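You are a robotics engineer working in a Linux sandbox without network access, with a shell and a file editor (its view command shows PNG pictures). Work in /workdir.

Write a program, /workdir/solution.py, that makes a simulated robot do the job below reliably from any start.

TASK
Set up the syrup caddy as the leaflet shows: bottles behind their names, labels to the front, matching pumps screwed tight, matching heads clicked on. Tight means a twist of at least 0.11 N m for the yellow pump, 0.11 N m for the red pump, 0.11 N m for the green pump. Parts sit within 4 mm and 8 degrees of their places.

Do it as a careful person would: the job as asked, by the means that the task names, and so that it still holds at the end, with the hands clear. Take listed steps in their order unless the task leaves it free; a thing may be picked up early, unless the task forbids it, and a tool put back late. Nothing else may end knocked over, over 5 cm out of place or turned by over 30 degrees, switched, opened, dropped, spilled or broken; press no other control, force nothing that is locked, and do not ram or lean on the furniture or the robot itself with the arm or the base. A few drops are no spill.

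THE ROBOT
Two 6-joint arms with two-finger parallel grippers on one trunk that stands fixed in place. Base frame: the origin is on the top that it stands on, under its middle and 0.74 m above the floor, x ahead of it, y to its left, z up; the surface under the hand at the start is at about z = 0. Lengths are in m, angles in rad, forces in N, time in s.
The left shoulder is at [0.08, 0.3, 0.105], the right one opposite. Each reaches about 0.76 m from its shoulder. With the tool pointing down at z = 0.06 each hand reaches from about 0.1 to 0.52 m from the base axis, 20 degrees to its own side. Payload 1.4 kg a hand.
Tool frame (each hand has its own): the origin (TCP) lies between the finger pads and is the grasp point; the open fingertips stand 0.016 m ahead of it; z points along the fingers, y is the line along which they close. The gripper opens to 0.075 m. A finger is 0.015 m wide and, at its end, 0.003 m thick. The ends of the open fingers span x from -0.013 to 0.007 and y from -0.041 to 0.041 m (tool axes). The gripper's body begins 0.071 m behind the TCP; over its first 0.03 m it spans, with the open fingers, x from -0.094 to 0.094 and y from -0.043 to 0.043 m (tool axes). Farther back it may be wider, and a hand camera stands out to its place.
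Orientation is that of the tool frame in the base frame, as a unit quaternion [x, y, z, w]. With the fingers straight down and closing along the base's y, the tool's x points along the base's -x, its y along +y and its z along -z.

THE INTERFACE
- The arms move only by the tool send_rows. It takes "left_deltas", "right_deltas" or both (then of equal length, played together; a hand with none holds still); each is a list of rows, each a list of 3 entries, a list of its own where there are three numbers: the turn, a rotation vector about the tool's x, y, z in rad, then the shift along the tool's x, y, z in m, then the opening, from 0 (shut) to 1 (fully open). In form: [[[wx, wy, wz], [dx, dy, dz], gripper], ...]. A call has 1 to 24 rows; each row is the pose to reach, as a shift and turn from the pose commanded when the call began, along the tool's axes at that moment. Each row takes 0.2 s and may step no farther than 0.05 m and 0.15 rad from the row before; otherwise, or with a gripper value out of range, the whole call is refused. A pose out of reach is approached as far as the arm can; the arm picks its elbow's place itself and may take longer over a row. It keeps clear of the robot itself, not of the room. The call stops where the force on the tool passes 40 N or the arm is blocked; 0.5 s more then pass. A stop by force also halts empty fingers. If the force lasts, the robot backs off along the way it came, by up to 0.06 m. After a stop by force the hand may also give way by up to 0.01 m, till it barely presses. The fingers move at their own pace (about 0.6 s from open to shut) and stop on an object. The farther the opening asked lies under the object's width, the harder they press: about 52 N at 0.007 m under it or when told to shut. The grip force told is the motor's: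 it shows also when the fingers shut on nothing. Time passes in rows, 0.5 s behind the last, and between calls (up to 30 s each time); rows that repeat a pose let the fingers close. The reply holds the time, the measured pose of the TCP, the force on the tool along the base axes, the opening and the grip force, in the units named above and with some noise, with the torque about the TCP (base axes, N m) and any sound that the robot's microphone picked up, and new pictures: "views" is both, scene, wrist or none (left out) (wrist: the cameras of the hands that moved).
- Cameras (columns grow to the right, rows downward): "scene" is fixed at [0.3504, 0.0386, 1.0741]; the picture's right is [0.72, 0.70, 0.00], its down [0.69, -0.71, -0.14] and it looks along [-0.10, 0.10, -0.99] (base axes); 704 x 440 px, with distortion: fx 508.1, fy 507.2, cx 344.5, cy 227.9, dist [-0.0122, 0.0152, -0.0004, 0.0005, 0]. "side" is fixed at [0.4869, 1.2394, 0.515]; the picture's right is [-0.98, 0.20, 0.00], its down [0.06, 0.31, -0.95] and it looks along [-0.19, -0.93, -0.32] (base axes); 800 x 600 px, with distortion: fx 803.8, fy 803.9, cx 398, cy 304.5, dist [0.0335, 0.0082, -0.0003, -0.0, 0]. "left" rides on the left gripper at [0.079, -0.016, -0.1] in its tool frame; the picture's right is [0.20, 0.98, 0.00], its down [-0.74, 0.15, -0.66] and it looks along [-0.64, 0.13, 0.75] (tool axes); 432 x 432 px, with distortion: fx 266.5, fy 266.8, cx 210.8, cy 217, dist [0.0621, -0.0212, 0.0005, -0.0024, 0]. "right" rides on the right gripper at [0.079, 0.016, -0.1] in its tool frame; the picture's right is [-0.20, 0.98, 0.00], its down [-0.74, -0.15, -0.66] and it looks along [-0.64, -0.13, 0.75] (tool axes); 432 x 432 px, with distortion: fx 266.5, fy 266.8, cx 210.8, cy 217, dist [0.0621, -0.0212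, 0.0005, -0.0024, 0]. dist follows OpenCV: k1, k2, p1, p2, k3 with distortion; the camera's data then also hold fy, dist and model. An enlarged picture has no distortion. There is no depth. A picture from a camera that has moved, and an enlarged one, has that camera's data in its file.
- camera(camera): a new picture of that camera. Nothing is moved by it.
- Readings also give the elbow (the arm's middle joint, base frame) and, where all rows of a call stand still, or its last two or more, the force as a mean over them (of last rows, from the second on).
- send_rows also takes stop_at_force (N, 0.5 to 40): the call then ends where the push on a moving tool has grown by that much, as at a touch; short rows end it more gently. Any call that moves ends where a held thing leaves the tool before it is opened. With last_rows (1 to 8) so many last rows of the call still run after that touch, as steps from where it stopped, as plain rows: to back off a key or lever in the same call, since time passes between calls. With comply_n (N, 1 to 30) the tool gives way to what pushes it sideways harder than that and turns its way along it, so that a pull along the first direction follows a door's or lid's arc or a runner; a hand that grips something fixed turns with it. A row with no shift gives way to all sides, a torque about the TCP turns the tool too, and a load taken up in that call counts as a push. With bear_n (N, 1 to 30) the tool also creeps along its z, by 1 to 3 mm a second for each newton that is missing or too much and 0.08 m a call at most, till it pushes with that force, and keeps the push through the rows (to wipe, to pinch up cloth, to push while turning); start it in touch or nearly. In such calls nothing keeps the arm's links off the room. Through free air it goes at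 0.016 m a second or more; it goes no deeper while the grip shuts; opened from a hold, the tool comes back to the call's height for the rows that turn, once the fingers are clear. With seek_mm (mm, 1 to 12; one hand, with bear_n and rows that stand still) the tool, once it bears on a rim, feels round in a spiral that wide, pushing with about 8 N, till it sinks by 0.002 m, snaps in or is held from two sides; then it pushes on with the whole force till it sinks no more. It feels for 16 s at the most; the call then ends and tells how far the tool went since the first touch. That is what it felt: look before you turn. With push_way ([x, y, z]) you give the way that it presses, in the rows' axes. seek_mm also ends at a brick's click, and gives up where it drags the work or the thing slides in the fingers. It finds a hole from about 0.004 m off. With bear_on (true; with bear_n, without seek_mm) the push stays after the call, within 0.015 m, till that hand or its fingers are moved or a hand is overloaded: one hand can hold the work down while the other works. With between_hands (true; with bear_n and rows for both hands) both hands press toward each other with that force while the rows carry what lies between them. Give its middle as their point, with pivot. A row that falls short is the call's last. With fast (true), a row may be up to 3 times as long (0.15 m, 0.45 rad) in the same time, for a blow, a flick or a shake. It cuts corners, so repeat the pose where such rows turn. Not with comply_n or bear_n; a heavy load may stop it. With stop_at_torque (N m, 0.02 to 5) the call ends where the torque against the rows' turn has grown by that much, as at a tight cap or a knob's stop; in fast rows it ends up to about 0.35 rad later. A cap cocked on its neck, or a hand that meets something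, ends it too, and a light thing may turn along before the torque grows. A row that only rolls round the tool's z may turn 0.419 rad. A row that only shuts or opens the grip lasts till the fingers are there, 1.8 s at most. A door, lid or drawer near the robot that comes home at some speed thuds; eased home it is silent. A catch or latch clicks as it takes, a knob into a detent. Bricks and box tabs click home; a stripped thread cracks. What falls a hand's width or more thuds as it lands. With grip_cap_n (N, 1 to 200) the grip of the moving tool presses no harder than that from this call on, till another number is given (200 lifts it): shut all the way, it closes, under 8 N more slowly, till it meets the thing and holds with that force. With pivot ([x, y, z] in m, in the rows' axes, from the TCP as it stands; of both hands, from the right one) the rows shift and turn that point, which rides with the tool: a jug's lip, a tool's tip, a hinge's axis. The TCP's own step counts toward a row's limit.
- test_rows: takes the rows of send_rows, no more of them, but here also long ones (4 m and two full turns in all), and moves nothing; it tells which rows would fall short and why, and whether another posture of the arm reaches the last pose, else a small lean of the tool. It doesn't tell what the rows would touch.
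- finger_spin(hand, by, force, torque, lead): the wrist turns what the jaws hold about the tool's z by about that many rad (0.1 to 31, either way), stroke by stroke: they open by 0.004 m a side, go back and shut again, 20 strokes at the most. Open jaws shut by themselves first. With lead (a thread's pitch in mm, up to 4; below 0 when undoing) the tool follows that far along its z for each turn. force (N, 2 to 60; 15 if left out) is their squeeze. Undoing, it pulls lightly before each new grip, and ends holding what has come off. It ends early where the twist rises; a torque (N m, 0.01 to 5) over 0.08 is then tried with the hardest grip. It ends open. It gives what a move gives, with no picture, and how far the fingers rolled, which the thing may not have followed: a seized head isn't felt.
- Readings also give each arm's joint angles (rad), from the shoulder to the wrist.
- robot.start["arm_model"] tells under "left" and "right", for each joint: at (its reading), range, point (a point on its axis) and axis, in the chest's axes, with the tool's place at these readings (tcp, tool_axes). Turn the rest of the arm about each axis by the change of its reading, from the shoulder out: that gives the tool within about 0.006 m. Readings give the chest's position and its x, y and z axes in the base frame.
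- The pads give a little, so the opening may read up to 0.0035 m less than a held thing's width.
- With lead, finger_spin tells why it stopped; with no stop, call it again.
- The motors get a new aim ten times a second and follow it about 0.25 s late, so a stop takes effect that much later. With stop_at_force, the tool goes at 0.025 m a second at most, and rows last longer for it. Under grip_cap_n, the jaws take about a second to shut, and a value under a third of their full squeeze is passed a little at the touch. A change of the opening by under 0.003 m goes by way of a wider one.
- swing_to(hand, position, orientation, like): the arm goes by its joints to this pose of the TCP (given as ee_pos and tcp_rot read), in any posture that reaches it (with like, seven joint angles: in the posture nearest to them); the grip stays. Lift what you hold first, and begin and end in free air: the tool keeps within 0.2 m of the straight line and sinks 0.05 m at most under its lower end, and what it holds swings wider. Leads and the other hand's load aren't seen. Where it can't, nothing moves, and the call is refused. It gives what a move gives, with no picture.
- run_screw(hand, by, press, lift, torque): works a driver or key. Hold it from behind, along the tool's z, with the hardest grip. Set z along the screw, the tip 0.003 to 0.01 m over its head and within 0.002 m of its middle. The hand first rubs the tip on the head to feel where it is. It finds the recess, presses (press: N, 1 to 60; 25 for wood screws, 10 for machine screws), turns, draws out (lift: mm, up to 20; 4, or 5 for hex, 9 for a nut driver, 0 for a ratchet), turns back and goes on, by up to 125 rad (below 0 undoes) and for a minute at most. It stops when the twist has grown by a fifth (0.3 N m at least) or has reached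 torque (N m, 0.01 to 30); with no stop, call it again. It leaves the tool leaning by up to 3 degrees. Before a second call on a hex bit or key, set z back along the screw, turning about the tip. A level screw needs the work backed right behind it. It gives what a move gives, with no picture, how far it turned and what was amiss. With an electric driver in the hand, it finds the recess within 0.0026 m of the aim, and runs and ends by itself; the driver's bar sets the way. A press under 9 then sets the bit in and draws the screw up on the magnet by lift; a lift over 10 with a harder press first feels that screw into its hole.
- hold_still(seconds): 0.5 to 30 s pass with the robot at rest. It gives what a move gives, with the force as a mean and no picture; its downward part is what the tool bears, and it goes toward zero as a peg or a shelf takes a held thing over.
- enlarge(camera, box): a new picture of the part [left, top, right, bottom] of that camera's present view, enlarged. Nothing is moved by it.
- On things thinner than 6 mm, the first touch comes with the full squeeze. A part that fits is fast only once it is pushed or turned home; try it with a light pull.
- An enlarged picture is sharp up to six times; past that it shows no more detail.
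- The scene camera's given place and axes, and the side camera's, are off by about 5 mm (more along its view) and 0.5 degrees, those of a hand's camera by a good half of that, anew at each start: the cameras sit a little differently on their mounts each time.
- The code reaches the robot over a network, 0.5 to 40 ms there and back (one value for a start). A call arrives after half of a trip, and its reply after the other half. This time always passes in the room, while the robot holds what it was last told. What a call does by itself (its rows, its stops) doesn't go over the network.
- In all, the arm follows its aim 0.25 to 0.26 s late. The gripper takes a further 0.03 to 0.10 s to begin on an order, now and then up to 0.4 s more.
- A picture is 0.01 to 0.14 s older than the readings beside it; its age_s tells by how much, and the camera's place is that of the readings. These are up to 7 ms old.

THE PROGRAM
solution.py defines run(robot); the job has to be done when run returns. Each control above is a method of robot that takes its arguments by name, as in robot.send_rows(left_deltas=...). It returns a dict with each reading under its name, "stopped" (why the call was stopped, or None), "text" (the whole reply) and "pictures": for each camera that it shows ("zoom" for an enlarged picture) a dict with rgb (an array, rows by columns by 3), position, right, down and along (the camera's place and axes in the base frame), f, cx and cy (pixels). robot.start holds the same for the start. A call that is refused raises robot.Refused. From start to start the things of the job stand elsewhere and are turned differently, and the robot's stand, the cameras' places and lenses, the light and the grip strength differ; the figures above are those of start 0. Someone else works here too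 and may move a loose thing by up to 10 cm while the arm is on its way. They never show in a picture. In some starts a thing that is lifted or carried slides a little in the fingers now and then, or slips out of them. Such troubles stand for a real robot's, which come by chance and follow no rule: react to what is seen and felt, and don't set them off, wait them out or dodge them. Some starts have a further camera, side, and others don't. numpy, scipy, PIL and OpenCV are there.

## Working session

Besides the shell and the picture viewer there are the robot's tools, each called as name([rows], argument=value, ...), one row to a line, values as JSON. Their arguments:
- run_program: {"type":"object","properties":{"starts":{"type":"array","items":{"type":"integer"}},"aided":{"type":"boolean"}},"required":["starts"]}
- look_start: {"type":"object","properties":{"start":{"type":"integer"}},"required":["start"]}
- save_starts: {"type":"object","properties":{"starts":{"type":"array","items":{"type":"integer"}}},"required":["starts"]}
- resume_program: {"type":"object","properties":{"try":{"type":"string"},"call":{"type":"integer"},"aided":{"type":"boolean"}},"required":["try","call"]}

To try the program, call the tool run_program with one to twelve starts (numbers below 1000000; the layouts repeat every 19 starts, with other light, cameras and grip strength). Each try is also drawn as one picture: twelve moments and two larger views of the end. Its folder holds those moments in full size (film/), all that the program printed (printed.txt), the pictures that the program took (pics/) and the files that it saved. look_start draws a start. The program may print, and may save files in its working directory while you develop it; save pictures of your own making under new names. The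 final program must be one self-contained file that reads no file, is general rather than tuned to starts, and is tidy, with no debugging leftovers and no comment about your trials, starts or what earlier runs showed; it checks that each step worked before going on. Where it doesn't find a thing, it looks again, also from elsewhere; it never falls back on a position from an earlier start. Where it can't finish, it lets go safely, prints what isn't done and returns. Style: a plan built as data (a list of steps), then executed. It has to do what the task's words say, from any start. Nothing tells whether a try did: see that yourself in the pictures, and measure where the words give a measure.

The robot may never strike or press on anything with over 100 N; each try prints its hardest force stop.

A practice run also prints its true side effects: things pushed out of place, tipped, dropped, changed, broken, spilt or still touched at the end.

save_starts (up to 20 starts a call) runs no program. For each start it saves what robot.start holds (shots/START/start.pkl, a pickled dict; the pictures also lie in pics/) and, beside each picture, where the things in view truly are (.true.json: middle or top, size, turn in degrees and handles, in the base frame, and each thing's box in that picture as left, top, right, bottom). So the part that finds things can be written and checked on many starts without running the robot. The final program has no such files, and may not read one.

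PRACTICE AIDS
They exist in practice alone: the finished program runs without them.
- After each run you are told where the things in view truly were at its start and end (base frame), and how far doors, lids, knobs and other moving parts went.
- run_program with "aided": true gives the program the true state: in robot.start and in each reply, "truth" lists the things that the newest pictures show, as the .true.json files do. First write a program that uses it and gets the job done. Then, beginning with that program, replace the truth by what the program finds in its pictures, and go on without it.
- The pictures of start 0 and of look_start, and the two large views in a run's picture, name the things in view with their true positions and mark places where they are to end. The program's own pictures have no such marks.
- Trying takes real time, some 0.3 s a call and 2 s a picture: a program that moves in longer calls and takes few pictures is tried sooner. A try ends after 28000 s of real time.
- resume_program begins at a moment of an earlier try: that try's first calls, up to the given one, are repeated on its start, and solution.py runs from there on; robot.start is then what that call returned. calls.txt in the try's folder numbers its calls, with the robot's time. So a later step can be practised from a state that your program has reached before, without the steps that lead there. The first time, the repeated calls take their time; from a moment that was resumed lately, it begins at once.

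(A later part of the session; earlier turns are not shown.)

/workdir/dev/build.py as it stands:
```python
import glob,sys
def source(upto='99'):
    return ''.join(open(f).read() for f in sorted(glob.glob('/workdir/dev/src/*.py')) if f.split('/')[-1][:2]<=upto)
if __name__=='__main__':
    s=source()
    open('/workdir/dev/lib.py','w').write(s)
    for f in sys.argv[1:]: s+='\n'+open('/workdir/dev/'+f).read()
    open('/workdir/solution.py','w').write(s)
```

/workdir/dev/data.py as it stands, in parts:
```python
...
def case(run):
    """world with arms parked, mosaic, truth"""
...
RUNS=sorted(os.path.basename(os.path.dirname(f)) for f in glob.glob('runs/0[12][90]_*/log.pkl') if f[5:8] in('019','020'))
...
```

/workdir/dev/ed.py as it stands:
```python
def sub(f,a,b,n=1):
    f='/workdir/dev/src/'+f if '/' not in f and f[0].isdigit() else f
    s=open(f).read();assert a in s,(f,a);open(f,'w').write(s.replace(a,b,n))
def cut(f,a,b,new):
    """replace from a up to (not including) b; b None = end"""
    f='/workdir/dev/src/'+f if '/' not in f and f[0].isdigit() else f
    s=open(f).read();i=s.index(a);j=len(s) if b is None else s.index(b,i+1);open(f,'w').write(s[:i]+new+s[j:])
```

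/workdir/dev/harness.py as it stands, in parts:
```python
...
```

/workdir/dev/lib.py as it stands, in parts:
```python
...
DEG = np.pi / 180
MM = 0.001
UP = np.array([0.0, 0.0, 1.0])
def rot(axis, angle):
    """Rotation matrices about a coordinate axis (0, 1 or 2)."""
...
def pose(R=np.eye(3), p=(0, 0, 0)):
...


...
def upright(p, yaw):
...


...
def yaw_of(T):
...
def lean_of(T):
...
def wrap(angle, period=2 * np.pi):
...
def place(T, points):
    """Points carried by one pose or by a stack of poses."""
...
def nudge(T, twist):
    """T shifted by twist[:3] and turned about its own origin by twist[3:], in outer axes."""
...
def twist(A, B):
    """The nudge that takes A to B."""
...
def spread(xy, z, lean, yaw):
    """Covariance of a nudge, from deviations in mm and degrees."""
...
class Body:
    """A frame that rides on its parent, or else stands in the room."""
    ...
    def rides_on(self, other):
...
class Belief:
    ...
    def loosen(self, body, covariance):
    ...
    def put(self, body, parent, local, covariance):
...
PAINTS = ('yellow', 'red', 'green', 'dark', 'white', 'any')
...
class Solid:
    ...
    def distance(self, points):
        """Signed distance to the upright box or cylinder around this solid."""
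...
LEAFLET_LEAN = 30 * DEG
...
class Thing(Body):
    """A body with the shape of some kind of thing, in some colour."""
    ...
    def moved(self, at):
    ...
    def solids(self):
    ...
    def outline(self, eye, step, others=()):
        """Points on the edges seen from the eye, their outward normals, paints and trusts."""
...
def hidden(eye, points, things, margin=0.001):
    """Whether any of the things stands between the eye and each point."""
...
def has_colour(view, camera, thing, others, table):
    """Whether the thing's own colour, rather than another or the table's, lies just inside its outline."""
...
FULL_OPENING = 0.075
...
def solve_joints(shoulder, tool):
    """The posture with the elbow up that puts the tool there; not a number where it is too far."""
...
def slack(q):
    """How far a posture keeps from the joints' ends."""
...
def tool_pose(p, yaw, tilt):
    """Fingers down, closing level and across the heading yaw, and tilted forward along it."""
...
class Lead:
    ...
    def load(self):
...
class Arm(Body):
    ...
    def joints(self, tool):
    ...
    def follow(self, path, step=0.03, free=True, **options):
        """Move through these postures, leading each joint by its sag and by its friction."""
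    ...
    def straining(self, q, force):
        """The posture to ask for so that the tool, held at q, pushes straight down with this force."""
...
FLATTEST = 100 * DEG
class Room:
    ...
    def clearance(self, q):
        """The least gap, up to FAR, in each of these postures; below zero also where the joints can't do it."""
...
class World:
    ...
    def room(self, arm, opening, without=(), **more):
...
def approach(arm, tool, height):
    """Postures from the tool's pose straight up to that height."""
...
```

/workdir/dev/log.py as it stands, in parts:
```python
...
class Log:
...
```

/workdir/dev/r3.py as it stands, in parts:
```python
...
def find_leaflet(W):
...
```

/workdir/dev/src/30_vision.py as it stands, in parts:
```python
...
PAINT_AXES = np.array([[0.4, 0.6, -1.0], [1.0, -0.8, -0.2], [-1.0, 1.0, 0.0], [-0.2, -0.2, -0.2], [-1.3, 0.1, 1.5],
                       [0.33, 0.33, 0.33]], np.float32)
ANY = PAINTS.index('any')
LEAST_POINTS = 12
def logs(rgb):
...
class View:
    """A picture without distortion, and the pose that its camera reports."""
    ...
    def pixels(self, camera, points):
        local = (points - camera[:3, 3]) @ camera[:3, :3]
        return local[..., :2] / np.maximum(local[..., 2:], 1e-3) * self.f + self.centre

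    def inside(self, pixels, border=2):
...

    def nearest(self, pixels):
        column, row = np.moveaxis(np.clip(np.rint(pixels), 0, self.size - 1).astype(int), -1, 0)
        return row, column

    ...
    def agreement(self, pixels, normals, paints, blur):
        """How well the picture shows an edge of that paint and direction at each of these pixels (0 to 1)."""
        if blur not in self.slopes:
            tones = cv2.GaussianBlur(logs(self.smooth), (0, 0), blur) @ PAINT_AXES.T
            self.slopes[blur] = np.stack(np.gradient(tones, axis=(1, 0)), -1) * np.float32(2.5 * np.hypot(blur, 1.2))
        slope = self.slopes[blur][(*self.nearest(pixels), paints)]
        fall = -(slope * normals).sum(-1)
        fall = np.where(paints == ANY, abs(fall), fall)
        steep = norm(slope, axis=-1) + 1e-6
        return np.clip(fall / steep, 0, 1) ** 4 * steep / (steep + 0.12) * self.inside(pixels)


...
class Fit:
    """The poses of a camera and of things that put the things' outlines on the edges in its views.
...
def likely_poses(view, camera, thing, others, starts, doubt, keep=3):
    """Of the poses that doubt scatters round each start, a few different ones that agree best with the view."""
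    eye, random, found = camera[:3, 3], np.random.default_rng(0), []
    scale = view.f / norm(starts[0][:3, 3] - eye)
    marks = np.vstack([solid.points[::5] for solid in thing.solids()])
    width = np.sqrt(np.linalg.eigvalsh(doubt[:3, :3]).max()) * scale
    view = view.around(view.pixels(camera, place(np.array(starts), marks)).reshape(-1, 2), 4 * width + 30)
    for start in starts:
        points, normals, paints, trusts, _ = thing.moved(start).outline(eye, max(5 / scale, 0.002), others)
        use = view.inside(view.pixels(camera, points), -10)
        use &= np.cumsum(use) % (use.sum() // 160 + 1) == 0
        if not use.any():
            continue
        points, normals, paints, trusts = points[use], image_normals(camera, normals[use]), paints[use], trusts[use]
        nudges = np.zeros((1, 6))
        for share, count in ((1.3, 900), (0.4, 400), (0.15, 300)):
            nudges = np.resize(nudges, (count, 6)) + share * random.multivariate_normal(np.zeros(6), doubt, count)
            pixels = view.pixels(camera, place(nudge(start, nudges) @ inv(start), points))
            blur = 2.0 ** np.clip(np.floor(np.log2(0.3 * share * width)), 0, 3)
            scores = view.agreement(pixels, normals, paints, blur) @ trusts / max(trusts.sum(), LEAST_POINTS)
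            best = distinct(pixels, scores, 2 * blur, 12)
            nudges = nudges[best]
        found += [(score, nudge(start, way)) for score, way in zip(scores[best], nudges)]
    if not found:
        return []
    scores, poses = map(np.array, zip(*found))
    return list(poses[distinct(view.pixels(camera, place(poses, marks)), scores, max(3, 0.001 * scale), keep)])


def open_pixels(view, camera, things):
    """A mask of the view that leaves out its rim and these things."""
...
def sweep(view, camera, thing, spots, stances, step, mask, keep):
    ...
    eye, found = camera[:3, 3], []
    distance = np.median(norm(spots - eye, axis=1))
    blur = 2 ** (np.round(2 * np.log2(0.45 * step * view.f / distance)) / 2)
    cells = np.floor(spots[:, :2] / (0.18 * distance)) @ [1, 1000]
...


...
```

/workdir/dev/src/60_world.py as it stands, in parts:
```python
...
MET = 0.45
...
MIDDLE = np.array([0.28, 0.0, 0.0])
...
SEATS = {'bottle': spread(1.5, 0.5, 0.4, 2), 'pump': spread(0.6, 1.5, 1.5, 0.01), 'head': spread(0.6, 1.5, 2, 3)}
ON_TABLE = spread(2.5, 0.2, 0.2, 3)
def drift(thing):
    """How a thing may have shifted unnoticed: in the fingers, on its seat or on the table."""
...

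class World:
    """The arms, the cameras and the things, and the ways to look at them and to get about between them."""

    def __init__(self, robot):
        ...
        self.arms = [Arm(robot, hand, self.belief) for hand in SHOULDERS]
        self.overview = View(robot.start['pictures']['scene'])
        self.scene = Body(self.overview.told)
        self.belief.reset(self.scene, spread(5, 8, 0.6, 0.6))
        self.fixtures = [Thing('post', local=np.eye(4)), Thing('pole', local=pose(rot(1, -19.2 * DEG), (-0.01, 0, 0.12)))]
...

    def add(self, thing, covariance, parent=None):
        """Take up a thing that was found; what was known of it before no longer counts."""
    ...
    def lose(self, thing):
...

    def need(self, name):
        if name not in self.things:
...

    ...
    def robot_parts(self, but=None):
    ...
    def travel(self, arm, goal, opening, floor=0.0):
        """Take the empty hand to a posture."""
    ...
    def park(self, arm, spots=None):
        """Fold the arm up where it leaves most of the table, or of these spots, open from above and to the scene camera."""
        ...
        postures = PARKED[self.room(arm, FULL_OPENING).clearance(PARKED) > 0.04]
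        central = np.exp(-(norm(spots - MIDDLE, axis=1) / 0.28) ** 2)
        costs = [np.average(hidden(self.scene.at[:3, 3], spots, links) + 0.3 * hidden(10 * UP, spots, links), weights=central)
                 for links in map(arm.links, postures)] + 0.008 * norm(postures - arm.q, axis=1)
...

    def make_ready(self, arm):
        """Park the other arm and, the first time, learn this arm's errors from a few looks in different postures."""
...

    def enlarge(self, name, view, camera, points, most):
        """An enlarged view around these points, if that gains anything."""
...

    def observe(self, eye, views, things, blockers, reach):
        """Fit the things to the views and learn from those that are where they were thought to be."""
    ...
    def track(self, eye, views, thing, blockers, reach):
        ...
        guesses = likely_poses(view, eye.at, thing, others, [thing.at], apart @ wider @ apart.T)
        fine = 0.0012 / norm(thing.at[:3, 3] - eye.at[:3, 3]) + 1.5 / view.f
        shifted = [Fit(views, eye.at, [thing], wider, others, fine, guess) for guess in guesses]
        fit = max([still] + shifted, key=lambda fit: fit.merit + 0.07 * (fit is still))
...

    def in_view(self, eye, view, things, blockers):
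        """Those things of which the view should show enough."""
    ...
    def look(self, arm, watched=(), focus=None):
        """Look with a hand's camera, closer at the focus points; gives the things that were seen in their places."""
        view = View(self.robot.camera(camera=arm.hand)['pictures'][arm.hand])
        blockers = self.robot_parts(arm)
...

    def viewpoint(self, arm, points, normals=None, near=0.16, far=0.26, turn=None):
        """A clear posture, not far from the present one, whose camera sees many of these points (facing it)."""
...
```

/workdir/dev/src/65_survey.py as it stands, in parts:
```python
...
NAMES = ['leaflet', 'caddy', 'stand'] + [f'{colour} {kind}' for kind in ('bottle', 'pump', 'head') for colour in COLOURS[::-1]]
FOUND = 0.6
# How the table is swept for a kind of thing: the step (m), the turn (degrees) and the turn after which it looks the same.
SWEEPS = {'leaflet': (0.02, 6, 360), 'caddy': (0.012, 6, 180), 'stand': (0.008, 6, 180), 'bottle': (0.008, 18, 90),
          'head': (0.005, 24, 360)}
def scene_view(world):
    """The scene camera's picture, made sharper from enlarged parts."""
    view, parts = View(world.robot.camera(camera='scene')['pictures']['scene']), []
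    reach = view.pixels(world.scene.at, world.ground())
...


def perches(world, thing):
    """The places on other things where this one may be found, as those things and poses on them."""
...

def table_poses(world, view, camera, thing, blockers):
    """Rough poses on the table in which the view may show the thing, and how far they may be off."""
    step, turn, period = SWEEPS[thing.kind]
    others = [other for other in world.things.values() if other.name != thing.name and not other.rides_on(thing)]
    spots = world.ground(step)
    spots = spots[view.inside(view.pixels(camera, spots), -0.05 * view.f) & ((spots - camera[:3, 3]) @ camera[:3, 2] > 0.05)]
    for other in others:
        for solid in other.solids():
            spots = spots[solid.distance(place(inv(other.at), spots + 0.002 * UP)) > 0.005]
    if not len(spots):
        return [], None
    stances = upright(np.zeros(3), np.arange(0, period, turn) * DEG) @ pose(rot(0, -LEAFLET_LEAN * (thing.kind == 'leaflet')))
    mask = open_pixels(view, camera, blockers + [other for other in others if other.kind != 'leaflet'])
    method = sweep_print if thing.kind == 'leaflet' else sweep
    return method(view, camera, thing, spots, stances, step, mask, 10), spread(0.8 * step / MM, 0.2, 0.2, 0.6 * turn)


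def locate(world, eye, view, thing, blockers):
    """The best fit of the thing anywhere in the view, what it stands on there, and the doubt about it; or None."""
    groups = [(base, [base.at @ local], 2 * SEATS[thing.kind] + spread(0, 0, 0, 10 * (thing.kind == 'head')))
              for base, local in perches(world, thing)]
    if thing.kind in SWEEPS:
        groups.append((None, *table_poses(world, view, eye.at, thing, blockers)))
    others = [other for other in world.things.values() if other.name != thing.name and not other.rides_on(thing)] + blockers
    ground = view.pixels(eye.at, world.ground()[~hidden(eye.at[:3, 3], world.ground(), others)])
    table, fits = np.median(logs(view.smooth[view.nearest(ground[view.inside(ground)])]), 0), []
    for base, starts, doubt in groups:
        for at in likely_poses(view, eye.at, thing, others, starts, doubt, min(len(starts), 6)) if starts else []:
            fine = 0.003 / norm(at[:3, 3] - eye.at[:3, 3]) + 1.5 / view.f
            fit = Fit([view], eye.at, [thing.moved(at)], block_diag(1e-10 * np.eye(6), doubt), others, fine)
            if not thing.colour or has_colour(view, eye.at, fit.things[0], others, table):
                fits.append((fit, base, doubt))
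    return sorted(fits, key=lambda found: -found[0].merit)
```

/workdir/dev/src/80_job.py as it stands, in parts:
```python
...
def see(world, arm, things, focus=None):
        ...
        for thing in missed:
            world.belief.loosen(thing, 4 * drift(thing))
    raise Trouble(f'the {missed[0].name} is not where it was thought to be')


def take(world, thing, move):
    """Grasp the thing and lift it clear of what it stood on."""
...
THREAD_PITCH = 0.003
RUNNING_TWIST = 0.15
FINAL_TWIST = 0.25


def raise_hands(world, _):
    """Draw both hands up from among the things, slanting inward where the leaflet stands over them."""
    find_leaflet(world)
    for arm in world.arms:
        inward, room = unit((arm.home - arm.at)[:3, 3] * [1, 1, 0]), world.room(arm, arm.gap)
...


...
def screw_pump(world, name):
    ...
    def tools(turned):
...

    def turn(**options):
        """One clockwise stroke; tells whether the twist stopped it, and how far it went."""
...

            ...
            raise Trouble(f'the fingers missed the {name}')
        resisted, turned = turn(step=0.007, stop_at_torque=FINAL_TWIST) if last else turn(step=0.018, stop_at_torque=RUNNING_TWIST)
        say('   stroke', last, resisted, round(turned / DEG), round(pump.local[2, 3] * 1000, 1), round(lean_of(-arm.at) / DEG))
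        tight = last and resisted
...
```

View /workdir/dev/m1.png

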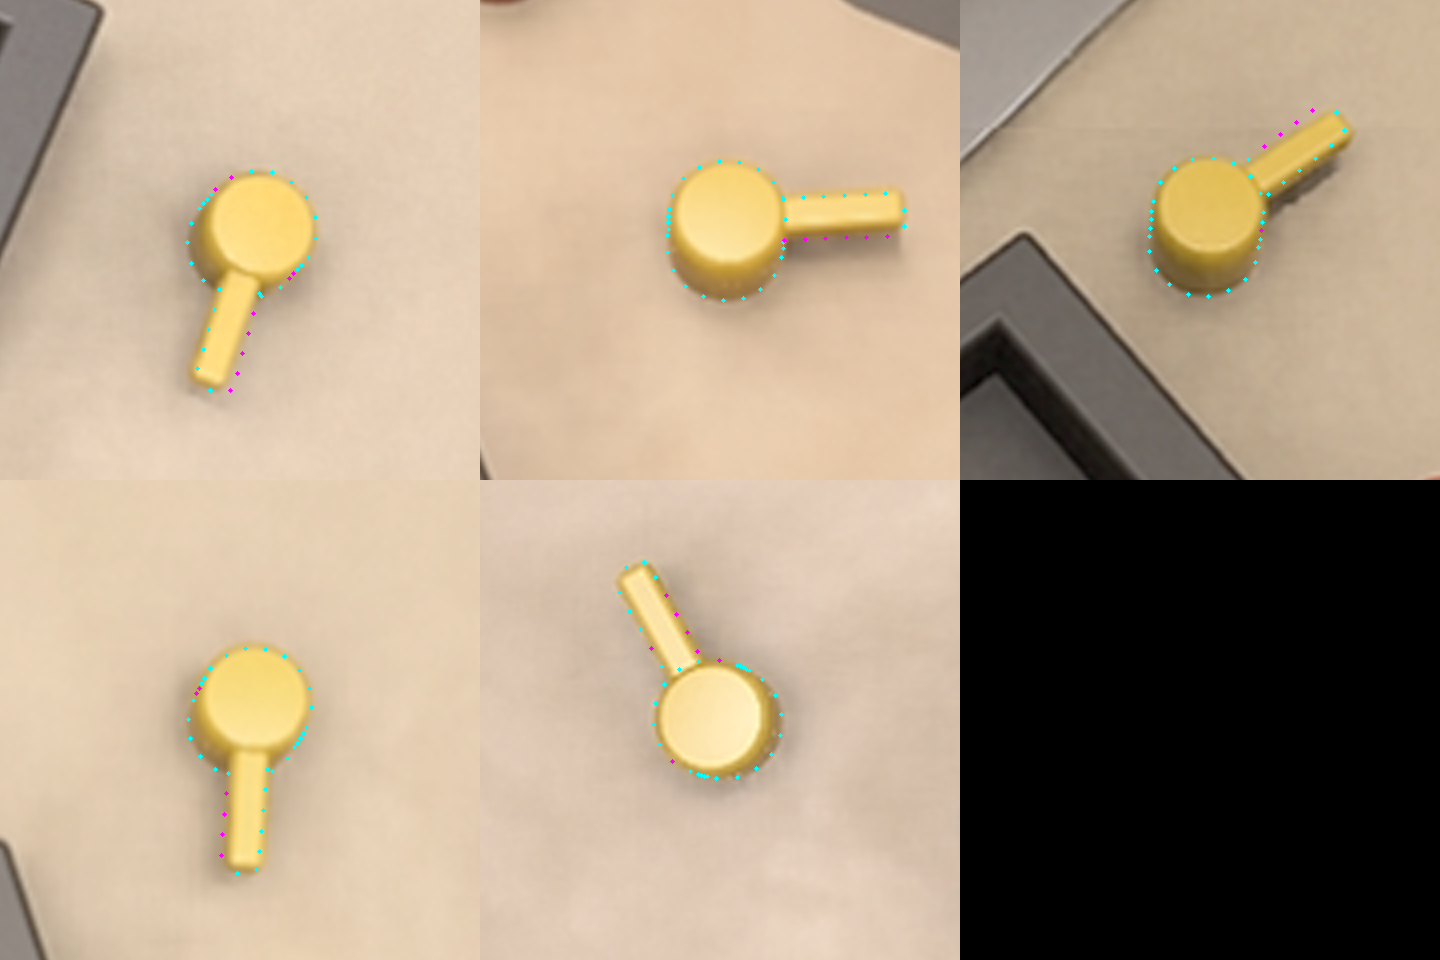

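```bash
cd /workdir/dev; free -m | head -2; cat > e.py <<'EOF'
from ed import *
cut('30_vision.py',"        if blur not in self.slopes:","        fall = -(slope",'''        stride = max(int(blur / 1.4), 1)
        if blur not in self.slopes:
            tones = cv2.GaussianBlur(logs(self.smooth), (0, 0), blur)[::stride, ::stride] @ PAINT_AXES.T
            self.slopes[blur] = np.stack(np.gradient(tones, axis=(1, 0)), -1) * np.float32(2.5 * np.hypot(blur, 1.2) / stride)
        slope = self.slopes[blur][(*self.nearest(pixels, stride), paints)]
''')
sub('30_vision.py',"""    def nearest(self, pixels):
        column, row = np.moveaxis(np.clip(np.rint(pixels), 0, self.size - 1).astype(int), -1, 0)
""","""    def nearest(self, pixels, stride=1):
        column, row = np.moveaxis(np.clip(np.rint(pixels / stride), 0, (self.size - 1) // stride).astype(int), -1, 0)
""")
sub('30_vision.py',"""    view = view.around(view.pixels(camera, place(np.array(starts), marks)).reshape(-1, 2), 4 * width + 30)
    for start in starts:
""","""    for start in starts:
        near = view.around(view.pixels(camera, place(start, marks)), 4 * width + 30)
""")
sub('30_vision.py',"use = view.inside(view.pixels(camera, points), -10)","use = near.inside(near.pixels(camera, points), -10)")
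sub('30_vision.py',"pixels = view.pixels(camera, place(nudge(start, nudges) @ inv(start), points))","pixels = near.pixels(camera, place(nudge(start, nudges) @ inv(start), points))")
sub('30_vision.py',"scores = view.agreement(pixels, normals, paints, blur) @ trusts / max","scores = near.agreement(pixels, normals, paints, blur) @ trusts / max")
sub('30_vision.py',"blur = 2 ** (np.round(2 * np.log2(0.45 * step * view.f / distance)) / 2)","blur = max(np.round(0.45 * step * view.f / distance), 1)")
sub('30_vision.py',"""    def nearest(self""","""    def shows(self, camera, points, others):
        \"\"\"Whether each point lies in the picture and is hidden by none of the other things.\"\"\"
        return self.inside(self.pixels(camera, points), 4) & ~hidden(camera[:3, 3], points, others)

    def nearest(self""")
sub('30_vision.py',"return local[..., :2] / np.maximum(local[..., 2:], 1e-3) * self.f + self.centre","return local[..., :2] / np.maximum(local[..., 2:], 1e-5) * self.f + self.centre")
sub('60_world.py',"""    def need(self""","""    def beside(self, thing):
        \"\"\"The things that neither are this one nor ride on it.\"\"\"
        return [other for other in self.things.values() if other is not thing and not other.rides_on(thing)]

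    def need(self""")
cut('65_survey.py',"def table_poses",None,'''def table_poses(world, view, camera, thing, blockers):
    """Rough poses on the table in which the view may show the thing, and how far they may be off."""
    step, turn, period = SWEEPS[thing.kind]
    spots = world.ground(step)
    spots = spots[view.inside(view.pixels(camera, spots), -0.05 * view.f)]
    if thing.name in world.things:
        spots = spots[norm(spots[:, :2] - thing.at[:2, 3], axis=1) < FARTHEST_MOVED]
    for other in world.beside(thing):
        for solid in other.solids():
            spots = spots[solid.distance(place(inv(other.at), spots + 0.002 * UP)) > 0.005]
    if not len(spots):
        return [], None
    stances = upright(np.zeros(3), np.arange(0, period, turn) * DEG) @ pose(rot(0, -LEAFLET_LEAN * (thing.kind == 'leaflet')))
    mask = open_pixels(view, camera, blockers + [other for other in world.beside(thing) if other.kind != 'leaflet'])
    method = sweep_print if thing.kind == 'leaflet' else sweep
    return method(view, camera, thing, spots, stances, step, mask, 10), spread(0.8 * step / MM, 0.2, 0.2, 0.6 * turn)


def sightings(world, view, camera, thing, blockers):
    """Where the view may show the thing: how well it fits there, its pose and what it stands on."""
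    groups = [(base, [base.at @ local], 2 * SEATS[thing.kind] + spread(0, 0, 0, 10 * (thing.kind == 'head')))
              for base, local in perches(world, thing)]
    if thing.kind in SWEEPS:
        groups.append((None, *table_poses(world, view, camera, thing, blockers)))
    eye, others, ground = camera[:3, 3], world.beside(thing) + blockers, world.ground()
    ground = ground[view.shows(camera, ground, others)]
    for base, starts, doubt in [group for group in groups if group[1] and len(ground)]:
        table = np.median(logs(view.smooth[view.nearest(view.pixels(camera, ground))]), 0)
        for at in likely_poses(view, camera, thing, others, starts, doubt, min(len(starts), 6)):
            fit = Fit([view], camera, [thing.moved(at)], block_diag(1e-10 * np.eye(6), doubt), others, view.span(camera, at, 0.003))
            found = fit.things[0]
            shown = view.shows(camera, found.outline(eye, 0.003)[0], others).mean()
            if shown > 0.3 and (not thing.colour or has_colour(view, camera, found, others, table)):
                yield fit.merit - 0.25 * max(0.8 - shown, 0), found.at, base


def search(world, eye, view, name, blockers):
    """Look for a thing all over the view, and take it up where it is found."""
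    thing = world.things.get(name) or Thing(*name.split()[::-1], local=np.eye(4))
    merit, at, base = max(sightings(world, view, eye.at, thing, blockers), key=lambda found: found[0], default=(0, None, None))
    say('   search', name, round(merit, 2), base and base.name, None if at is None else (at[:3, 3] * 1000).round())
    if merit < FOUND:
        return
    if name in world.things and thing.kind in ('caddy', 'stand'):
        world.belief.put(thing, None, upright(at[:3, 3], yaw_of(thing.at) + wrap(yaw_of(at) - yaw_of(thing.at), np.pi)), UNPLACED)
    else:
        thing = world.add(thing.moved(at), UNPLACED if base is None else 2 * SEATS[thing.kind], base)
    if base is None:
        world.observe(eye, [view], [thing], blockers, view.span(eye.at, at, 0.003))
        world.belief.loosen(thing, ON_TABLE if thing.colour else 0.5 * ON_TABLE)


def out_of_place(world, eye, view, blockers):
    """The things that the view should show and doesn't."""
    things = world.in_view(eye, view, [thing for thing in world.things.values() if thing.kind != 'leaflet'], blockers)
    missed = []
    for thing in things:
        others = [other for other in world.things.values() if other is not thing] + blockers
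        doubt = world.belief.doubt([eye, thing]) + block_diag(np.zeros((6, 6)), spread(1.5, 0.3, 0.3, 2))
        if view.shows(eye.at, thing.outline(eye.at[:3, 3], 0.003)[0], others).mean() > 0.4:
            fit = Fit([view], eye.at, [thing], doubt, others, view.span(eye.at, thing.at, 0.006))
            if fit.support[thing.name] < 0.9 * MET:
                say('   out of place', thing.name, round(fit.support[thing.name], 2))
                missed.append(thing)
    return missed


def take_stock(world, eye, view, blockers, unseen):
    """Search the view for what is missing; gives the spots that remain unseen, or none if nothing is missing now."""
    for name in NAMES:
        if name not in world.things:
            search(world, eye, view, name, blockers)
    around = unseen[:, None] + 0.025 * np.array([[1, 0, 0.4], [-1, 0, 0.4], [0, 1, 0.4], [0, -1, 0.4]])
    shown = view.shows(eye.at, around.reshape(-1, 3), list(world.things.values()) + blockers).reshape(-1, 4).all(1)
    return unseen[~shown & (len(world.things) < len(NAMES))]


def survey(world):
    """Check where things are and find those that are missing: from above, with the arms aside, then with the hands."""
    for arm in world.arms:
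        world.park(arm)
    view = scene_view(world)
    for thing in out_of_place(world, world.scene, view, world.robot_parts()):
        if thing.kind in ('caddy', 'stand'):
            search(world, world.scene, view, thing.name, world.robot_parts())
    for thing in out_of_place(world, world.scene, view, world.robot_parts()):
        if thing.colour and not any(other.parent is thing for other in world.things.values()):
            world.lose(thing)
    unseen = take_stock(world, world.scene, view, world.robot_parts(), world.ground())
    if len(unseen):
        covered = unseen[~hidden(world.scene.at[:3, 3], unseen, list(world.things.values()) + world.fixtures)]
        for arm in world.arms if len(covered) else []:
            world.park(arm, covered)
        unseen = take_stock(world, world.scene, scene_view(world), world.robot_parts(), unseen)
    for _ in range(10):
        if not len(unseen):
            break
        apart = norm(unseen[:, None] - unseen, axis=-1) < 0.1
        patch = apart[(apart @ centrality(unseen)).argmax()]
        arm = min(world.arms, key=lambda arm: norm((unseen[patch].mean(0) - arm.home[:3, 3])[:2] + 0.1 * world.random.normal(size=2)))
        posture, points = world.viewpoint(arm, unseen[patch] + 0.01 * UP, near=0.28, far=0.4), unseen[patch]
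        unseen = unseen[~patch]
        if posture is not None:
            world.make_ready(arm)
            world.travel(arm, posture, FULL_OPENING)
            world.look(arm)
            unseen = take_stock(world, arm.camera, world.view(arm.hand), world.robot_parts(arm) + [arm.fingers], unseen)
''')
sub('65_survey.py',"posture, points = world.viewpoint(arm, unseen[patch] + 0.01 * UP, near=0.28, far=0.4), unseen[patch]\n        unseen = unseen[~patch]","posture, unseen = world.viewpoint(arm, unseen[patch] + 0.01 * UP, near=0.28, far=0.4), unseen[~patch]")
sub('65_survey.py',"FOUND = 0.6\n","FOUND = 0.52\nFARTHEST_MOVED = 0.15\nUNPLACED = spread(25, 0.2, 0.2, 8)\n")
sub('65_survey.py',"View(world.robot.camera(camera='scene')['pictures']['scene']), []","world.view('scene'), []")
sub('60_world.py',"view = View(self.robot.camera(camera=arm.hand)['pictures'][arm.hand])","view = self.view(arm.hand)")
sub('60_world.py',"    def enlarge(self","""    def view(self, name):
        return View(self.robot.camera(camera=name)['pictures'][name])

    def enlarge(self""")
sub('60_world.py',"""        central = np.exp(-(norm(spots - MIDDLE, axis=1) / 0.28) ** 2)
""","""        central = centrality(spots)
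""")
sub('60_world.py',"class World:",'''def centrality(spots):
    return np.exp(-(norm(spots - MIDDLE, axis=1) / 0.28) ** 2)


class World:''')
sub('60_world.py',"        fine = 0.0012 / norm(thing.at[:3, 3] - eye.at[:3, 3]) + 1.5 / view.f\n","        fine = view.span(eye.at, thing.at, 0.0012)\n")
sub('30_vision.py',"""    def shows(self""","""    def span(self, camera, at, length):
        \"\"\"The angle that a length at that pose spans, with some pixels added.\"\"\"
        return length / norm(at[:3, 3] - camera[:3, 3]) + 1.5 / self.f

    def shows(self""")
sub('60_world.py',"""        self.overview = View(robot.start['pictures']['scene'])
        self.scene = Body(self.overview.told)
""","""        self.scene = Body(View(robot.start['pictures']['scene']).told)
""")
sub('80_job.py',"    find_leaflet(world)\n","    search(world, world.scene, world.view('scene'), 'leaflet', world.robot_parts())\n")
sub('80_job.py',"""            world.belief.loosen(thing, 4 * drift(thing))
    raise""","""            world.belief.loosen(thing, 4 * drift(thing))
    for thing in missed:
        if thing.colour and thing.parent is None:
            world.lose(thing)
    raise""")
EOF
python3 e.py; python3 build.py; cat > f1.py <<'EOF'
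from data import *
import resource
PER={'leaflet':360,'caddy':180,'stand':180,'bottle':90,'head':360,'pump':1}
def err(T,at,kind): return np.r_[(at-T.at)[:2,3]*1000,wrap(yaw_of(at)-yaw_of(T.at),PER[kind]*DEG)/DEG].round()
M={}
def say(*a):
    if 'search' in a[0]: M[a[1]]=a[2]
    else: print(*a)
lib.say=say
for r in RUNS[int(sys.argv[1])::int(sys.argv[2])]:
    W,base,view,T=case(r);s=r[9:];t0=time.time()
    search(W,W.scene,View(W.robot.start['pictures']['scene']),'leaflet',World(W.robot).robot_parts())
    u=take_stock(W,W.scene,view,W.robot_parts(),W.ground())
    for n in NAMES:
        e=err(T[n],W.things[n].at,T[n].kind) if n in W.things else None
        s+=' %s%2.0f:%s'%(''.join(w[0] for w in n.split()),100*M[n],'-' if e is None else '%d,%d,%d'%tuple(e) if n in('leaflet','caddy','stand') else '%.0f,%d'%(norm(e[:2]),e[2]))
    out_of_place(W,W.scene,view,W.robot_parts())
    print(s,len(u),'%.0fs'%(time.time()-t0),resource.getrusage(0).ru_maxrss//1000,'MB',np.sqrt(np.diag(W.belief.doubt([W.things['caddy']])))[[0,1,5]]*[1000,1000,57],flush=True)
EOF
(python3 f1.py 0 2 > /tmp/a.txt &  python3 f1.py 1 2 > /tmp/b.txt; wait); cat /tmp/a.txt /tmp/b.txt
```

```text
               total        used        free      shared  buff/cache   available
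Mem:            3984         306        3591          13         306        3678
38 l87:-5,9,0 c94:-5,6,0 s90:-4,4,0 gb72:7,-2 rb66:8,0 yb88:8,3 gp94:7,0 rp91:7,0 yp90:5,0 gh100:6,1 rh100:7,1 yh74:7,1 0 20s 289 MB [5.01 5.11 2.18]
40 l77:-10,6,0 c95:-9,5,0 s78:-9,2,0 gb88:8,0 rb82:10,-1 yb88:10,1 gp91:11,0 rp89:7,0 yp87:7,0 gh99:11,0 rh99:11,-1 yh70:10,2 0 21s 354 MB [4.98 5.46 2.18]
42 l96:-4,1,0 c95:0,0,0 s76:-1,-2,0 gb65:1,1 rb72:0,0 yb92:1,0 gp85:1,0 rp89:0,0 yp79:0,0 gh99:0,1 rh100:0,0 yh86:0,0 0 20s 354 MB [5.31 5.67 2.17]
44 l89:-10,3,-1 c94:-7,3,0 s85:-7,0,0 gb75:6,0 rb78:7,-1 yb82:5,-1 gp95:9,0 rp94:9,0 yp93:8,0 gh99:10,0 rh99:10,0 yh41:- 247 18s 379 MB [5.61 5.59 2.18]
46 l86:-14,6,0 c95:-13,5,0 s85:-13,3,0 gb86:14,2 rb77:13,0 yb81:13,1 gp82:14,0 rp83:12,0 yp83:12,0 gh98:14,0 rh100:13,1 yh68:13,-2 0 19s 379 MB [4.98 5.05 2.18]
48 l75:-7,11,0 c96:-9,7,0 s88:-8,5,0 gb84:13,0 rb86:11,0 yb88:12,0 gp84:9,0 rp86:9,0 yp89:9,0 gh97:10,0 rh98:11,-1 yh76:11,0 0 17s 398 MB [5.04 5.5  2.18]
39 l79:-6,2,0 c97:-5,4,0 s84:-5,2,-1 gb87:6,0 rb74:6,-1 yb83:8,5 gp87:5,0 rp88:6,0 yp89:5,0 gh100:7,0 rh100:8,0 yh71:7,-1 0 20s 526 MB [5.23 5.15 2.18]
41 l86:-3,-10,-1 c94:0,-10,0 s89:-1,-11,0 gb84:10,0 rb75:10,-1 yb64:10,-1 gp90:10,0 rp90:10,0 yp89:11,0 gh97:11,0 rh99:10,0 yh84:10,-2 0 21s 526 MB [5.26 5.52 2.18]
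43 l73:-21,5,0 c95:-20,3,0 s83:-18,2,0 gb82:20,0 rb77:19,0 yb83:18,1 gp95:19,0 rp90:20,0 yp87:18,0 gh99:21,0 rh99:20,0 yh35:- 247 19s 526 MB [5.76 5.7  2.18]
45 l88:17,-11,0 c92:12,-10,0 s45:- gb76:19,-1 rb74:16,-1 yb89:15,0 gp26:- rp 0:- yp42:- gh99:17,0 rh100:15,1 yh87:16,0 257 17s 526 MB [5.73 5.41 2.18]
47 l82:7,4,1 c80:1,2,0 s78:3,0,0 gb77:7,0 rb78:7,1 yb78:7,-2 gp95:3,0 rp85:3,0 yp79:3,0 gh98:1,1 rh99:1,1 yh73:1,-2 0 18s 526 MB [5.2  5.08 2.18]
49 l83:-6,14,0 c93:-6,8,1 s78:-2,8,1 gb73:13,1 rb83:12,2 yb90:12,1 gp97:8,0 rp98:9,0 yp97:7,0 gh99:8,0 rh99:8,1 yh79:8,1 0 18s 526 MB [5.15 5.02 2.19]
```

```bash
cd /workdir/dev; cat > e.py <<'EOF'
from ed import *
sub('30_vision.py',"""            self.slopes[blur] = np.stack(np.gradient(tones, axis=(1, 0)), -1) * np.float32(2.5 * np.hypot(blur, 1.2) / stride)
""","""            slopes = np.stack(np.gradient(tones, axis=(1, 0)), -1) * np.float32(2.5 * np.hypot(blur, 1.2) / stride)
            tinted = norm(slopes[:, :, WHITE], axis=-1) > norm(slopes[:, :, ANY], axis=-1)
            slopes[tinted, ANY], self.slopes[blur] = slopes[tinted, WHITE], slopes
""")
sub('30_vision.py',"ANY = PAINTS.index('any')","WHITE, ANY = PAINTS.index('white'), PAINTS.index('any')")
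sub('65_survey.py',"UNPLACED = spread(25, 0.2, 0.2, 8)","UNPLACED = spread(200, 0.2, 0.2, 30)")
sub('60_world.py',"spread(5, 8, 0.6, 0.6)","spread(5, 8, 0.7, 0.6)")
EOF
python3 e.py; python3 build.py; cat > f4.py <<'EOF'
from data import *
for r in RUNS[int(sys.argv[1])::int(sys.argv[2])]:
    W,base,view,T=case(r);s=r[9:];t0=time.time();W.add(T['leaflet'],ON_TABLE)
    for n in('caddy','stand'):
        t=Thing(n,local=np.eye(4));c,_=table_poses(W,view,W.scene.at,t,W.robot_parts())
        s+=' %s %s'%(n,''.join('*' if norm((a-T[n].at)[:2,3])<.035 and abs(wrap(yaw_of(a)-yaw_of(T[n].at),np.pi))<.15 else '.' for a in c));W.add(T[n],ON_TABLE)
    print(s,'%.0fs'%(time.time()-t0),flush=True)
EOF
(python3 f4.py 0 2 > /tmp/a.txt &  python3 f4.py 1 2 > /tmp/b.txt; wait); cat /tmp/a.txt /tmp/b.txt
```

```text
38 caddy *......... stand **........ 5s
40 caddy *......... stand *......... 5s
42 caddy *......... stand *......... 4s
44 caddy *....*.... stand *......... 4s
46 caddy *......... stand *......... 5s
48 caddy *......... stand **........ 4s
39 caddy *......... stand *......... 4s
41 caddy **........ stand **........ 4s
43 caddy *......... stand *......... 4s
45 caddy *......... stand *......... 4s
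47 caddy *.*....... stand **.*...... 5s
49 caddy *......... stand *......... 5s
```

```bash
cd /workdir; cat > dev/tq.py <<'EOF'
import sys,pickle,glob,numpy as np
sys.path.insert(0,'dev')
from scipy.spatial.transform import Rotation as R
for run in sys.argv[1:]:
    L=pickle.load(open(glob.glob(f'/workdir/runs/{run}*/log.pkl')[0],'rb'));print(run);s=''
    for i,(n,k,r) in enumerate(L):
        if 'stop_at_torque' in k:
            h='left' if 'left_deltas' in k else 'right';M=R.from_quat(r[h+'_tcp_rot']).as_matrix();P=R.from_quat(L[i-1][2][h+'_tcp_rot']).as_matrix()
            d=R.from_matrix(M@P.T).as_rotvec()[2]*57.3
            s+=' [%d %s%.2f %.0f° t%.0f T%.2f%s]'%(i,h[0],k['stop_at_torque'],d,np.degrees(np.arccos(-M[2,2])),r[h+'_wrist_torque'][2],' STOP' if r['stopped'] else '')
    print(s)
EOF
python3 dev/tq.py 017_start4 017_start5 018_start2 018_start6
```

```text
017_start4
 [156 l0.15 -59° t3 T0.03] [164 l0.15 -60° t2 T0.05] [174 l0.15 -59° t3 T0.07] [180 l0.15 -59° t2 T0.03] [186 l0.15 -59° t2 T0.03] [196 l0.15 -59° t2 T0.05] [202 l0.15 -59° t2 T0.08] [210 l0.15 -59° t2 T0.07] [221 l0.15 -54° t3 T0.02] [233 l0.15 -54° t2 T0.04] [244 l0.15 -54° t3 T-0.01] [255 l0.15 -56° t2 T0.14] [267 l0.15 -55° t2 T0.20] [318 l0.15 -144° t2 T0.04] [319 l0.15 -65° t2 T0.04] [329 l0.15 -144° t3 T0.03] [330 l0.15 -66° t3 T0.04] [340 l0.15 -144° t2 T0.07] [341 l0.15 -66° t2 T0.06] [353 l0.15 -110° t2 T0.00 STOP] [404 l0.15 -144° t2 T0.05] [405 l0.15 -66° t2 T0.02] [413 l0.15 -143° t2 T0.03] [414 l0.15 -66° t2 T0.00] [423 l0.15 -143° t2 T0.03] [424 l0.15 -66° t2 T0.03] [436 l0.15 -84° t3 T0.00 STOP] [448 l0.15 -14° t3 T-0.04 STOP]
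017_start5
 [172 l0.15 -37° t4 T0.06] [182 l0.15 -37° t3 T0.04] [191 l0.15 -37° t3 T0.07] [201 l0.15 -37° t3 T-0.01] [211 l0.15 -37° t3 T0.04] [217 l0.15 -37° t3 T0.02] [227 l0.15 -37° t3 T0.04] [236 l0.15 -37° t3 T0.00] [243 l0.15 -37° t3 T0.09] [249 l0.15 -37° t3 T0.05] [256 l0.15 -37° t3 T0.04] [266 l0.15 -36° t3 T0.04] [280 l0.15 -31° t3 T-0.02] [291 l0.15 -33° t3 T0.04] [303 l0.15 -34° t3 T0.01] [314 l0.15 -32° t3 T0.03] [325 l0.15 -33° t3 T0.10] [336 l0.15 -33° t3 T0.07] [350 l0.15 -31° t3 T0.06] [362 l0.15 -31° t3 T0.38] [413 l0.15 -144° t4 T0.04] [414 l0.15 -66° t3 T0.04] [425 l0.15 -143° t3 T0.05] [426 l0.15 -66° t3 T0.01] [435 l0.15 -144° t3 T0.09] [436 l0.15 -66° t3 T0.05] [451 l0.15 -90° t3 T-0.03 STOP] [506 l0.15 -144° t3 T0.04] [507 l0.15 -65° t3 T0.03] [514 l0.15 -143° t3 T0.02] [515 l0.15 -65° t3 T0.02] [523 l0.15 -144° t3 T0.10] [524 l0.15 -65° t3 T0.03] [537 l0.15 -98° t3 T-0.07 STOP] [549 l0.15 -3° t3 T-0.06 STOP] [564 l0.15 -1° t4 T-0.06 STOP] [576 l0.15 -3° t4 T0.02 STOP]
018_start2
 [224 l0.15 -140° t8 T0.04] [225 l0.15 -40° t10 T0.00] [235 l0.15 -139° t8 T0.03] [236 l0.15 -40° t10 T0.03] [247 l0.15 -140° t8 T0.09] [248 l0.15 -39° t10 T0.04] [256 l0.15 -140° t8 T0.04] [257 l0.15 -39° t9 T0.19] [265 l0.25 -50° t6 T0.73] [266 l0.25 -44° t10 T-0.03 STOP] [324 l0.15 -140° t3 T0.05] [325 l0.15 -70° t3 T0.02] [334 l0.15 -140° t3 T0.06] [335 l0.15 -70° t3 T0.00] [344 l0.15 -139° t3 T0.04] [345 l0.15 -70° t3 T0.01] [353 l0.25 -54° t3 T0.06] [354 l0.25 -40° t3 T0.01 STOP] [395 l0.15 -140° t2 T0.04] [396 l0.15 -70° t2 T0.03] [405 l0.15 -139° t2 T0.00] [406 l0.15 -70° t2 T0.07] [414 l0.15 -140° t2 T0.02] [415 l0.15 -70° t3 T0.06] [425 l0.15 -93° t3 T0.00 STOP] [433 l0.25 -11° t3 T-0.03 STOP] [449 l0.25 -52° t7 T0.40] [450 l0.25 -9° t9 T-0.03 STOP] [472 l0.25 -18°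 t7 T0.00 STOP]
018_start6
 [239 l0.15 -140° t2 T0.09] [240 l0.15 -70° t2 T0.01] [251 l0.15 -140° t2 T0.05] [252 l0.15 -69° t2 T0.07] [260 l0.15 -140° t2 T0.06] [261 l0.15 -69° t2 T0.04] [271 l0.25 -54° t2 T0.02] [272 l0.25 -41° t2 T0.00 STOP] [318 l0.15 -140° t2 T0.01] [319 l0.15 -70° t2 T0.04] [330 l0.15 -140° t2 T0.09] [331 l0.15 -71° t2 T0.00] [339 l0.15 -140° t2 T0.05] [340 l0.15 -70° t2 T0.05] [348 l0.15 -89° t2 T0.01 STOP] [356 l0.25 -13° t3 T0.02 STOP] [410 l0.15 -140° t2 T0.02] [411 l0.15 -69° t2 T0.06] [419 l0.15 -140° t2 T0.03] [420 l0.15 -70° t2 T0.06] [428 l0.15 -140° t2 T0.06] [429 l0.15 -70° t2 T0.00] [437 l0.25 -55° t2 T0.07] [438 l0.25 -39° t2 T0.02 STOP]
```

```bash
cd /workdir/dev; cat > e.py <<'EOF'
from ed import *
cut('80_job.py',"    def turn(**options):","    world.make_ready(arm)\n    world.travel(arm, approach(arm, tools(0.0)",'''    def resists(start, end, step, torque):
        """Turn clockwise through this part of the stroke; tells whether the collar resisted with that twist."""
        path = [arm.straining(q, 2.0) for q in arm.joints(tools(np.linspace(start, end, 30)[1:]))]
        try:
            arm.follow(np.array(path), step, False, stop_at_torque=torque)
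        except Trouble:
            if 'torque' not in (arm.reply['stopped'] or ''):
                raise
            return True
        return arm.reply[f'{arm.hand}_wrist_torque'][2] > torque + WRIST_FRICTION

''')
cut('80_job.py',"        resisted, turned = turn(","        say('   stroke'",'''        if last:
            resisted = any(resists(start, start + NOTCH, 0.007, FINAL_TWIST) for start in np.arange(0, span - NOTCH / 2, NOTCH))
        else:
            resisted = resists(0, span, 0.018, RUNNING_TWIST)
        turned = (first - yaw_of(arm.at @ inv(grasp)) + 0.5) % (2 * np.pi) - 0.5
''')
sub('80_job.py',"RUNNING_TWIST = 0.15\nFINAL_TWIST = 0.25\n","RUNNING_TWIST = 0.13\nFINAL_TWIST = 0.22\nWRIST_FRICTION = 0.06\nNOTCH = 7.5 * DEG\n")
sub('80_job.py',"round(lean_of(-arm.at) / DEG))","round(lean_of(-arm.at) / DEG), arm.reply['stopped'] and 'stop', arm.reply[f'{arm.hand}_wrist_torque'][2])")
EOF
python3 e.py; cat > r4.py <<'EOF'
import traceback
def say(*a): pass
def run(robot):
    R=Log(robot);W=World(R);out=[];rs=np.random.default_rng(0)
    try:
        raise_hands(W,None)
        for a in W.arms: W.park(a)
        for a,b in((0,0),(0,0),(1,0),(0,2)):
            arm=W.arms[a];c=W.arms[b].home[:3,3]*[1,1,0] if b<2 else np.zeros(3);n=0
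            while n<120:
                h=rs.uniform(-2.0,0) if b<2 else rs.uniform(-1.6,1.6);r=rs.uniform(.06,.19)
                T=tool_pose(c+[r*np.cos(h),r*np.sin(h),rs.choice([.02,.06,.1])],rs.uniform(-4,4),rs.uniform(-.5,.6));q=solve_joints(arm.home,T)
                if slack(q)<.03 or q[1:4].sum()<FLATTEST: continue
                g=W.room(arm,.044).clearance(q[None])[0]
                if g<-.015: continue
                S=inv(arm.aim)@T;n+=1
                t=robot.test_rows(**{arm.hand+'_deltas':[[Rotation.from_matrix(S[:3,:3]).as_rotvec().tolist(),S[:3,3].tolist(),.6]]})
                out.append((a,b,T,q,g,t['text']))
        pickle.dump((out,[a.q for a in W.arms]),open('probe.pkl','wb'))
    except Exception: print(traceback.format_exc()[-300:])
EOF
python3 build.py log.py harness.py r4.py
```

```text
(no output)
```

run_program(starts=[6], aided=true)

```text
start 6: the program ran to its end; ended at 32 s after 485 calls; force stops 0; side effects: none; picture: runs/020_start6/film.png
truly, at the start (base frame, m): small vanilla bottle middle [0.378, 0.469, 0.062], turned 34.0 degrees; small cherry bottle middle [0.445, 0.194, 0.062], turned -154.0 degrees; small mint bottle middle [0.473, 0.304, 0.062], turned 44.0 degrees; yellow pump middle [0.278, 0.043, 0.089], turned -153.0 degrees; yellow pump head middle [0.132, 0.237, 0.011], turned -172.0 degrees; red pump middle [0.388, 0.099, 0.089], turned -153.0 degrees; red pump head middle [0.117, 0.089, 0.011], turned -122.0 degrees; green pump middle [0.333, 0.071, 0.089], turned -153.0 degrees; green pump head middle [0.189, -0.04, 0.011], turned -147.0 degrees; syrup caddy middle [0.279, 0.251, 0.018], turned -135.0 degrees; pump stand middle [0.333, 0.071, 0.056], turned -153.0 degrees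; syrup leaflet middle [0.495, -0.065, 0.133], turned -139.0 degrees
truly, at the end (base frame, m): small vanilla bottle middle [0.378, 0.469, 0.062], turned 34.0 degrees; small cherry bottle middle [0.445, 0.194, 0.062], turned -154.0 degrees; small mint bottle middle [0.473, 0.304, 0.062], turned 44.0 degrees; yellow pump middle [0.278, 0.043, 0.089], turned -153.0 degrees; yellow pump head middle [0.132, 0.237, 0.011], turned -172.0 degrees; red pump middle [0.388, 0.099, 0.089], turned -153.0 degrees; red pump head middle [0.117, 0.089, 0.011], turned -122.0 degrees; green pump middle [0.333, 0.071, 0.089], turned -153.0 degrees; green pump head middle [0.189, -0.04, 0.011], turned -147.0 degrees; syrup caddy middle [0.279, 0.251, 0.018], turned -135.0 degrees; syrup leaflet middle [0.495, -0.065, 0.133], turned -139.0 degrees
```

```bash
cd /workdir; python3 - <<'EOF'
import pickle,re,collections,glob
o,qs=pickle.load(open(sorted(glob.glob('runs/*/probe.pkl'))[-1],'rb'))
C=collections.Counter((x[0],x[1],re.sub(r'-?[\d.]+','#',x[-1])[:330]) for x in o)
for k,v in sorted(C.items()): print(v,k)
print([x[-1] for x in o if 'body' in x[-1]][:2])
EOF
```

```text
98 (0, 0, 'every row is in reach')
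83 (0, 0, 'left hand would fall short: row # (row #: joint # at its end (# is at the shoulder); short by # m and # rad; another posture of the arm reaches the last pose)')
20 (0, 0, 'left hand would fall short: row # (row #: joint # at its end (# is at the shoulder); short by # m and # rad; no clear posture reaches the last pose from here)')
25 (0, 0, 'left hand would fall short: row # (row #: joint # at its end (# is at the shoulder); short by # m and # rad; no clear posture reaches the last pose from here; it does with the tool turned by [#, #, #] rad about the base axes)')
1 (0, 0, 'left hand would fall short: row # (row #: joint #, # at its end (# is at the shoulder); short by # m and # rad; another posture of the arm reaches the last pose)')
2 (0, 0, "left hand would fall short: row # (row #: the arm would meet the robot's body; short by # m and # rad; another posture of the arm reaches the last pose)")
2 (0, 0, "left hand would fall short: row # (row #: the arm would meet the robot's body; short by # m and # rad; no clear posture reaches the last pose from here)")
9 (0, 0, "left hand would fall short: row # (row #: the arm would meet the robot's body; short by # m and # rad; no clear posture reaches the last pose from here; it does with the tool turned by [#, #, #] rad about the base axes)")
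29 (0, 2, 'every row is in reach')
67 (0, 2, 'left hand would fall short: row # (row #: joint # at its end (# is at the shoulder); short by # m and # rad; another posture of the arm reaches the last pose)')
7 (0, 2, 'left hand would fall short: row # (row #: joint # at its end (# is at the shoulder); short by # m and # rad; no clear posture reaches the last pose from here)')
10 (0, 2, 'left hand would fall short: row # (row #: joint # at its end (# is at the shoulder); short by # m and # rad; no clear posture reaches the last pose from here; it does with the tool turned by [#, #, #] rad about the base axes)')
5 (0, 2, "left hand would fall short: row # (row #: the arm would meet the robot's body; short by # m and # rad; another posture of the arm reaches the last pose)")
1 (0, 2, "left hand would fall short: row # (row #: the arm would meet the robot's body; short by # m and # rad; no clear posture reaches the last pose from here)")
1 (0, 2, "left hand would fall short: row # (row #: the arm would meet the robot's body; short by # m and # rad; no clear posture reaches the last pose from here; it does with the tool turned by [#, #, #] rad about the base axes)")
53 (1, 0, 'every row is in reach')
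21 (1, 0, 'right hand would fall short: row # (row #: joint # at its end (# is at the shoulder); short by # m and # rad; another posture of the arm reaches the last pose)')
9 (1, 0, 'right hand would fall short: row # (row #: joint # at its end (# is at the shoulder); short by # m and # rad; no clear posture reaches the last pose from here)')
9 (1, 0, 'right hand would fall short: row # (row #: joint # at its end (# is at the shoulder); short by # m and # rad; no clear posture reaches the last pose from here; it does with the tool turned by [#, #, #] rad about the base axes)')
1 (1, 0, 'right hand would fall short: row # (row #: the arm would meet the other arm; short by # m and # rad; no clear posture reaches the last pose from here; it does with the tool turned by [#, #, #] rad about the base axes)')
4 (1, 0, "right hand would fall short: row # (row #: the arm would meet the robot's body; short by # m and # rad; another posture of the arm reaches the last pose)")
14 (1, 0, "right hand would fall short: row # (row #: the arm would meet the robot's body; short by # m and # rad; no clear posture reaches the last pose from here)")
9 (1, 0, "right hand would fall short: row # (row #: the arm would meet the robot's body; short by # m and # rad; no clear posture reaches the last pose from here; it does with the tool turned by [#, #, #] rad about the base axes)")
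["left hand would fall short: row 1 (row 1: the arm would meet the robot's body; short by 0.023 m and 0.14 rad; no clear posture reaches the last pose from here; it does with the tool turned by [0.087, 0.244, 0.052] rad about the base axes)", "left hand would fall short: row 1 (row 1: the arm would meet the robot's body; short by 0.066 m and 0.209 rad; no clear posture reaches the last pose from here; it does with the tool turned by [-0.175, 0.122, -0.14] rad about the base axes)"]
```

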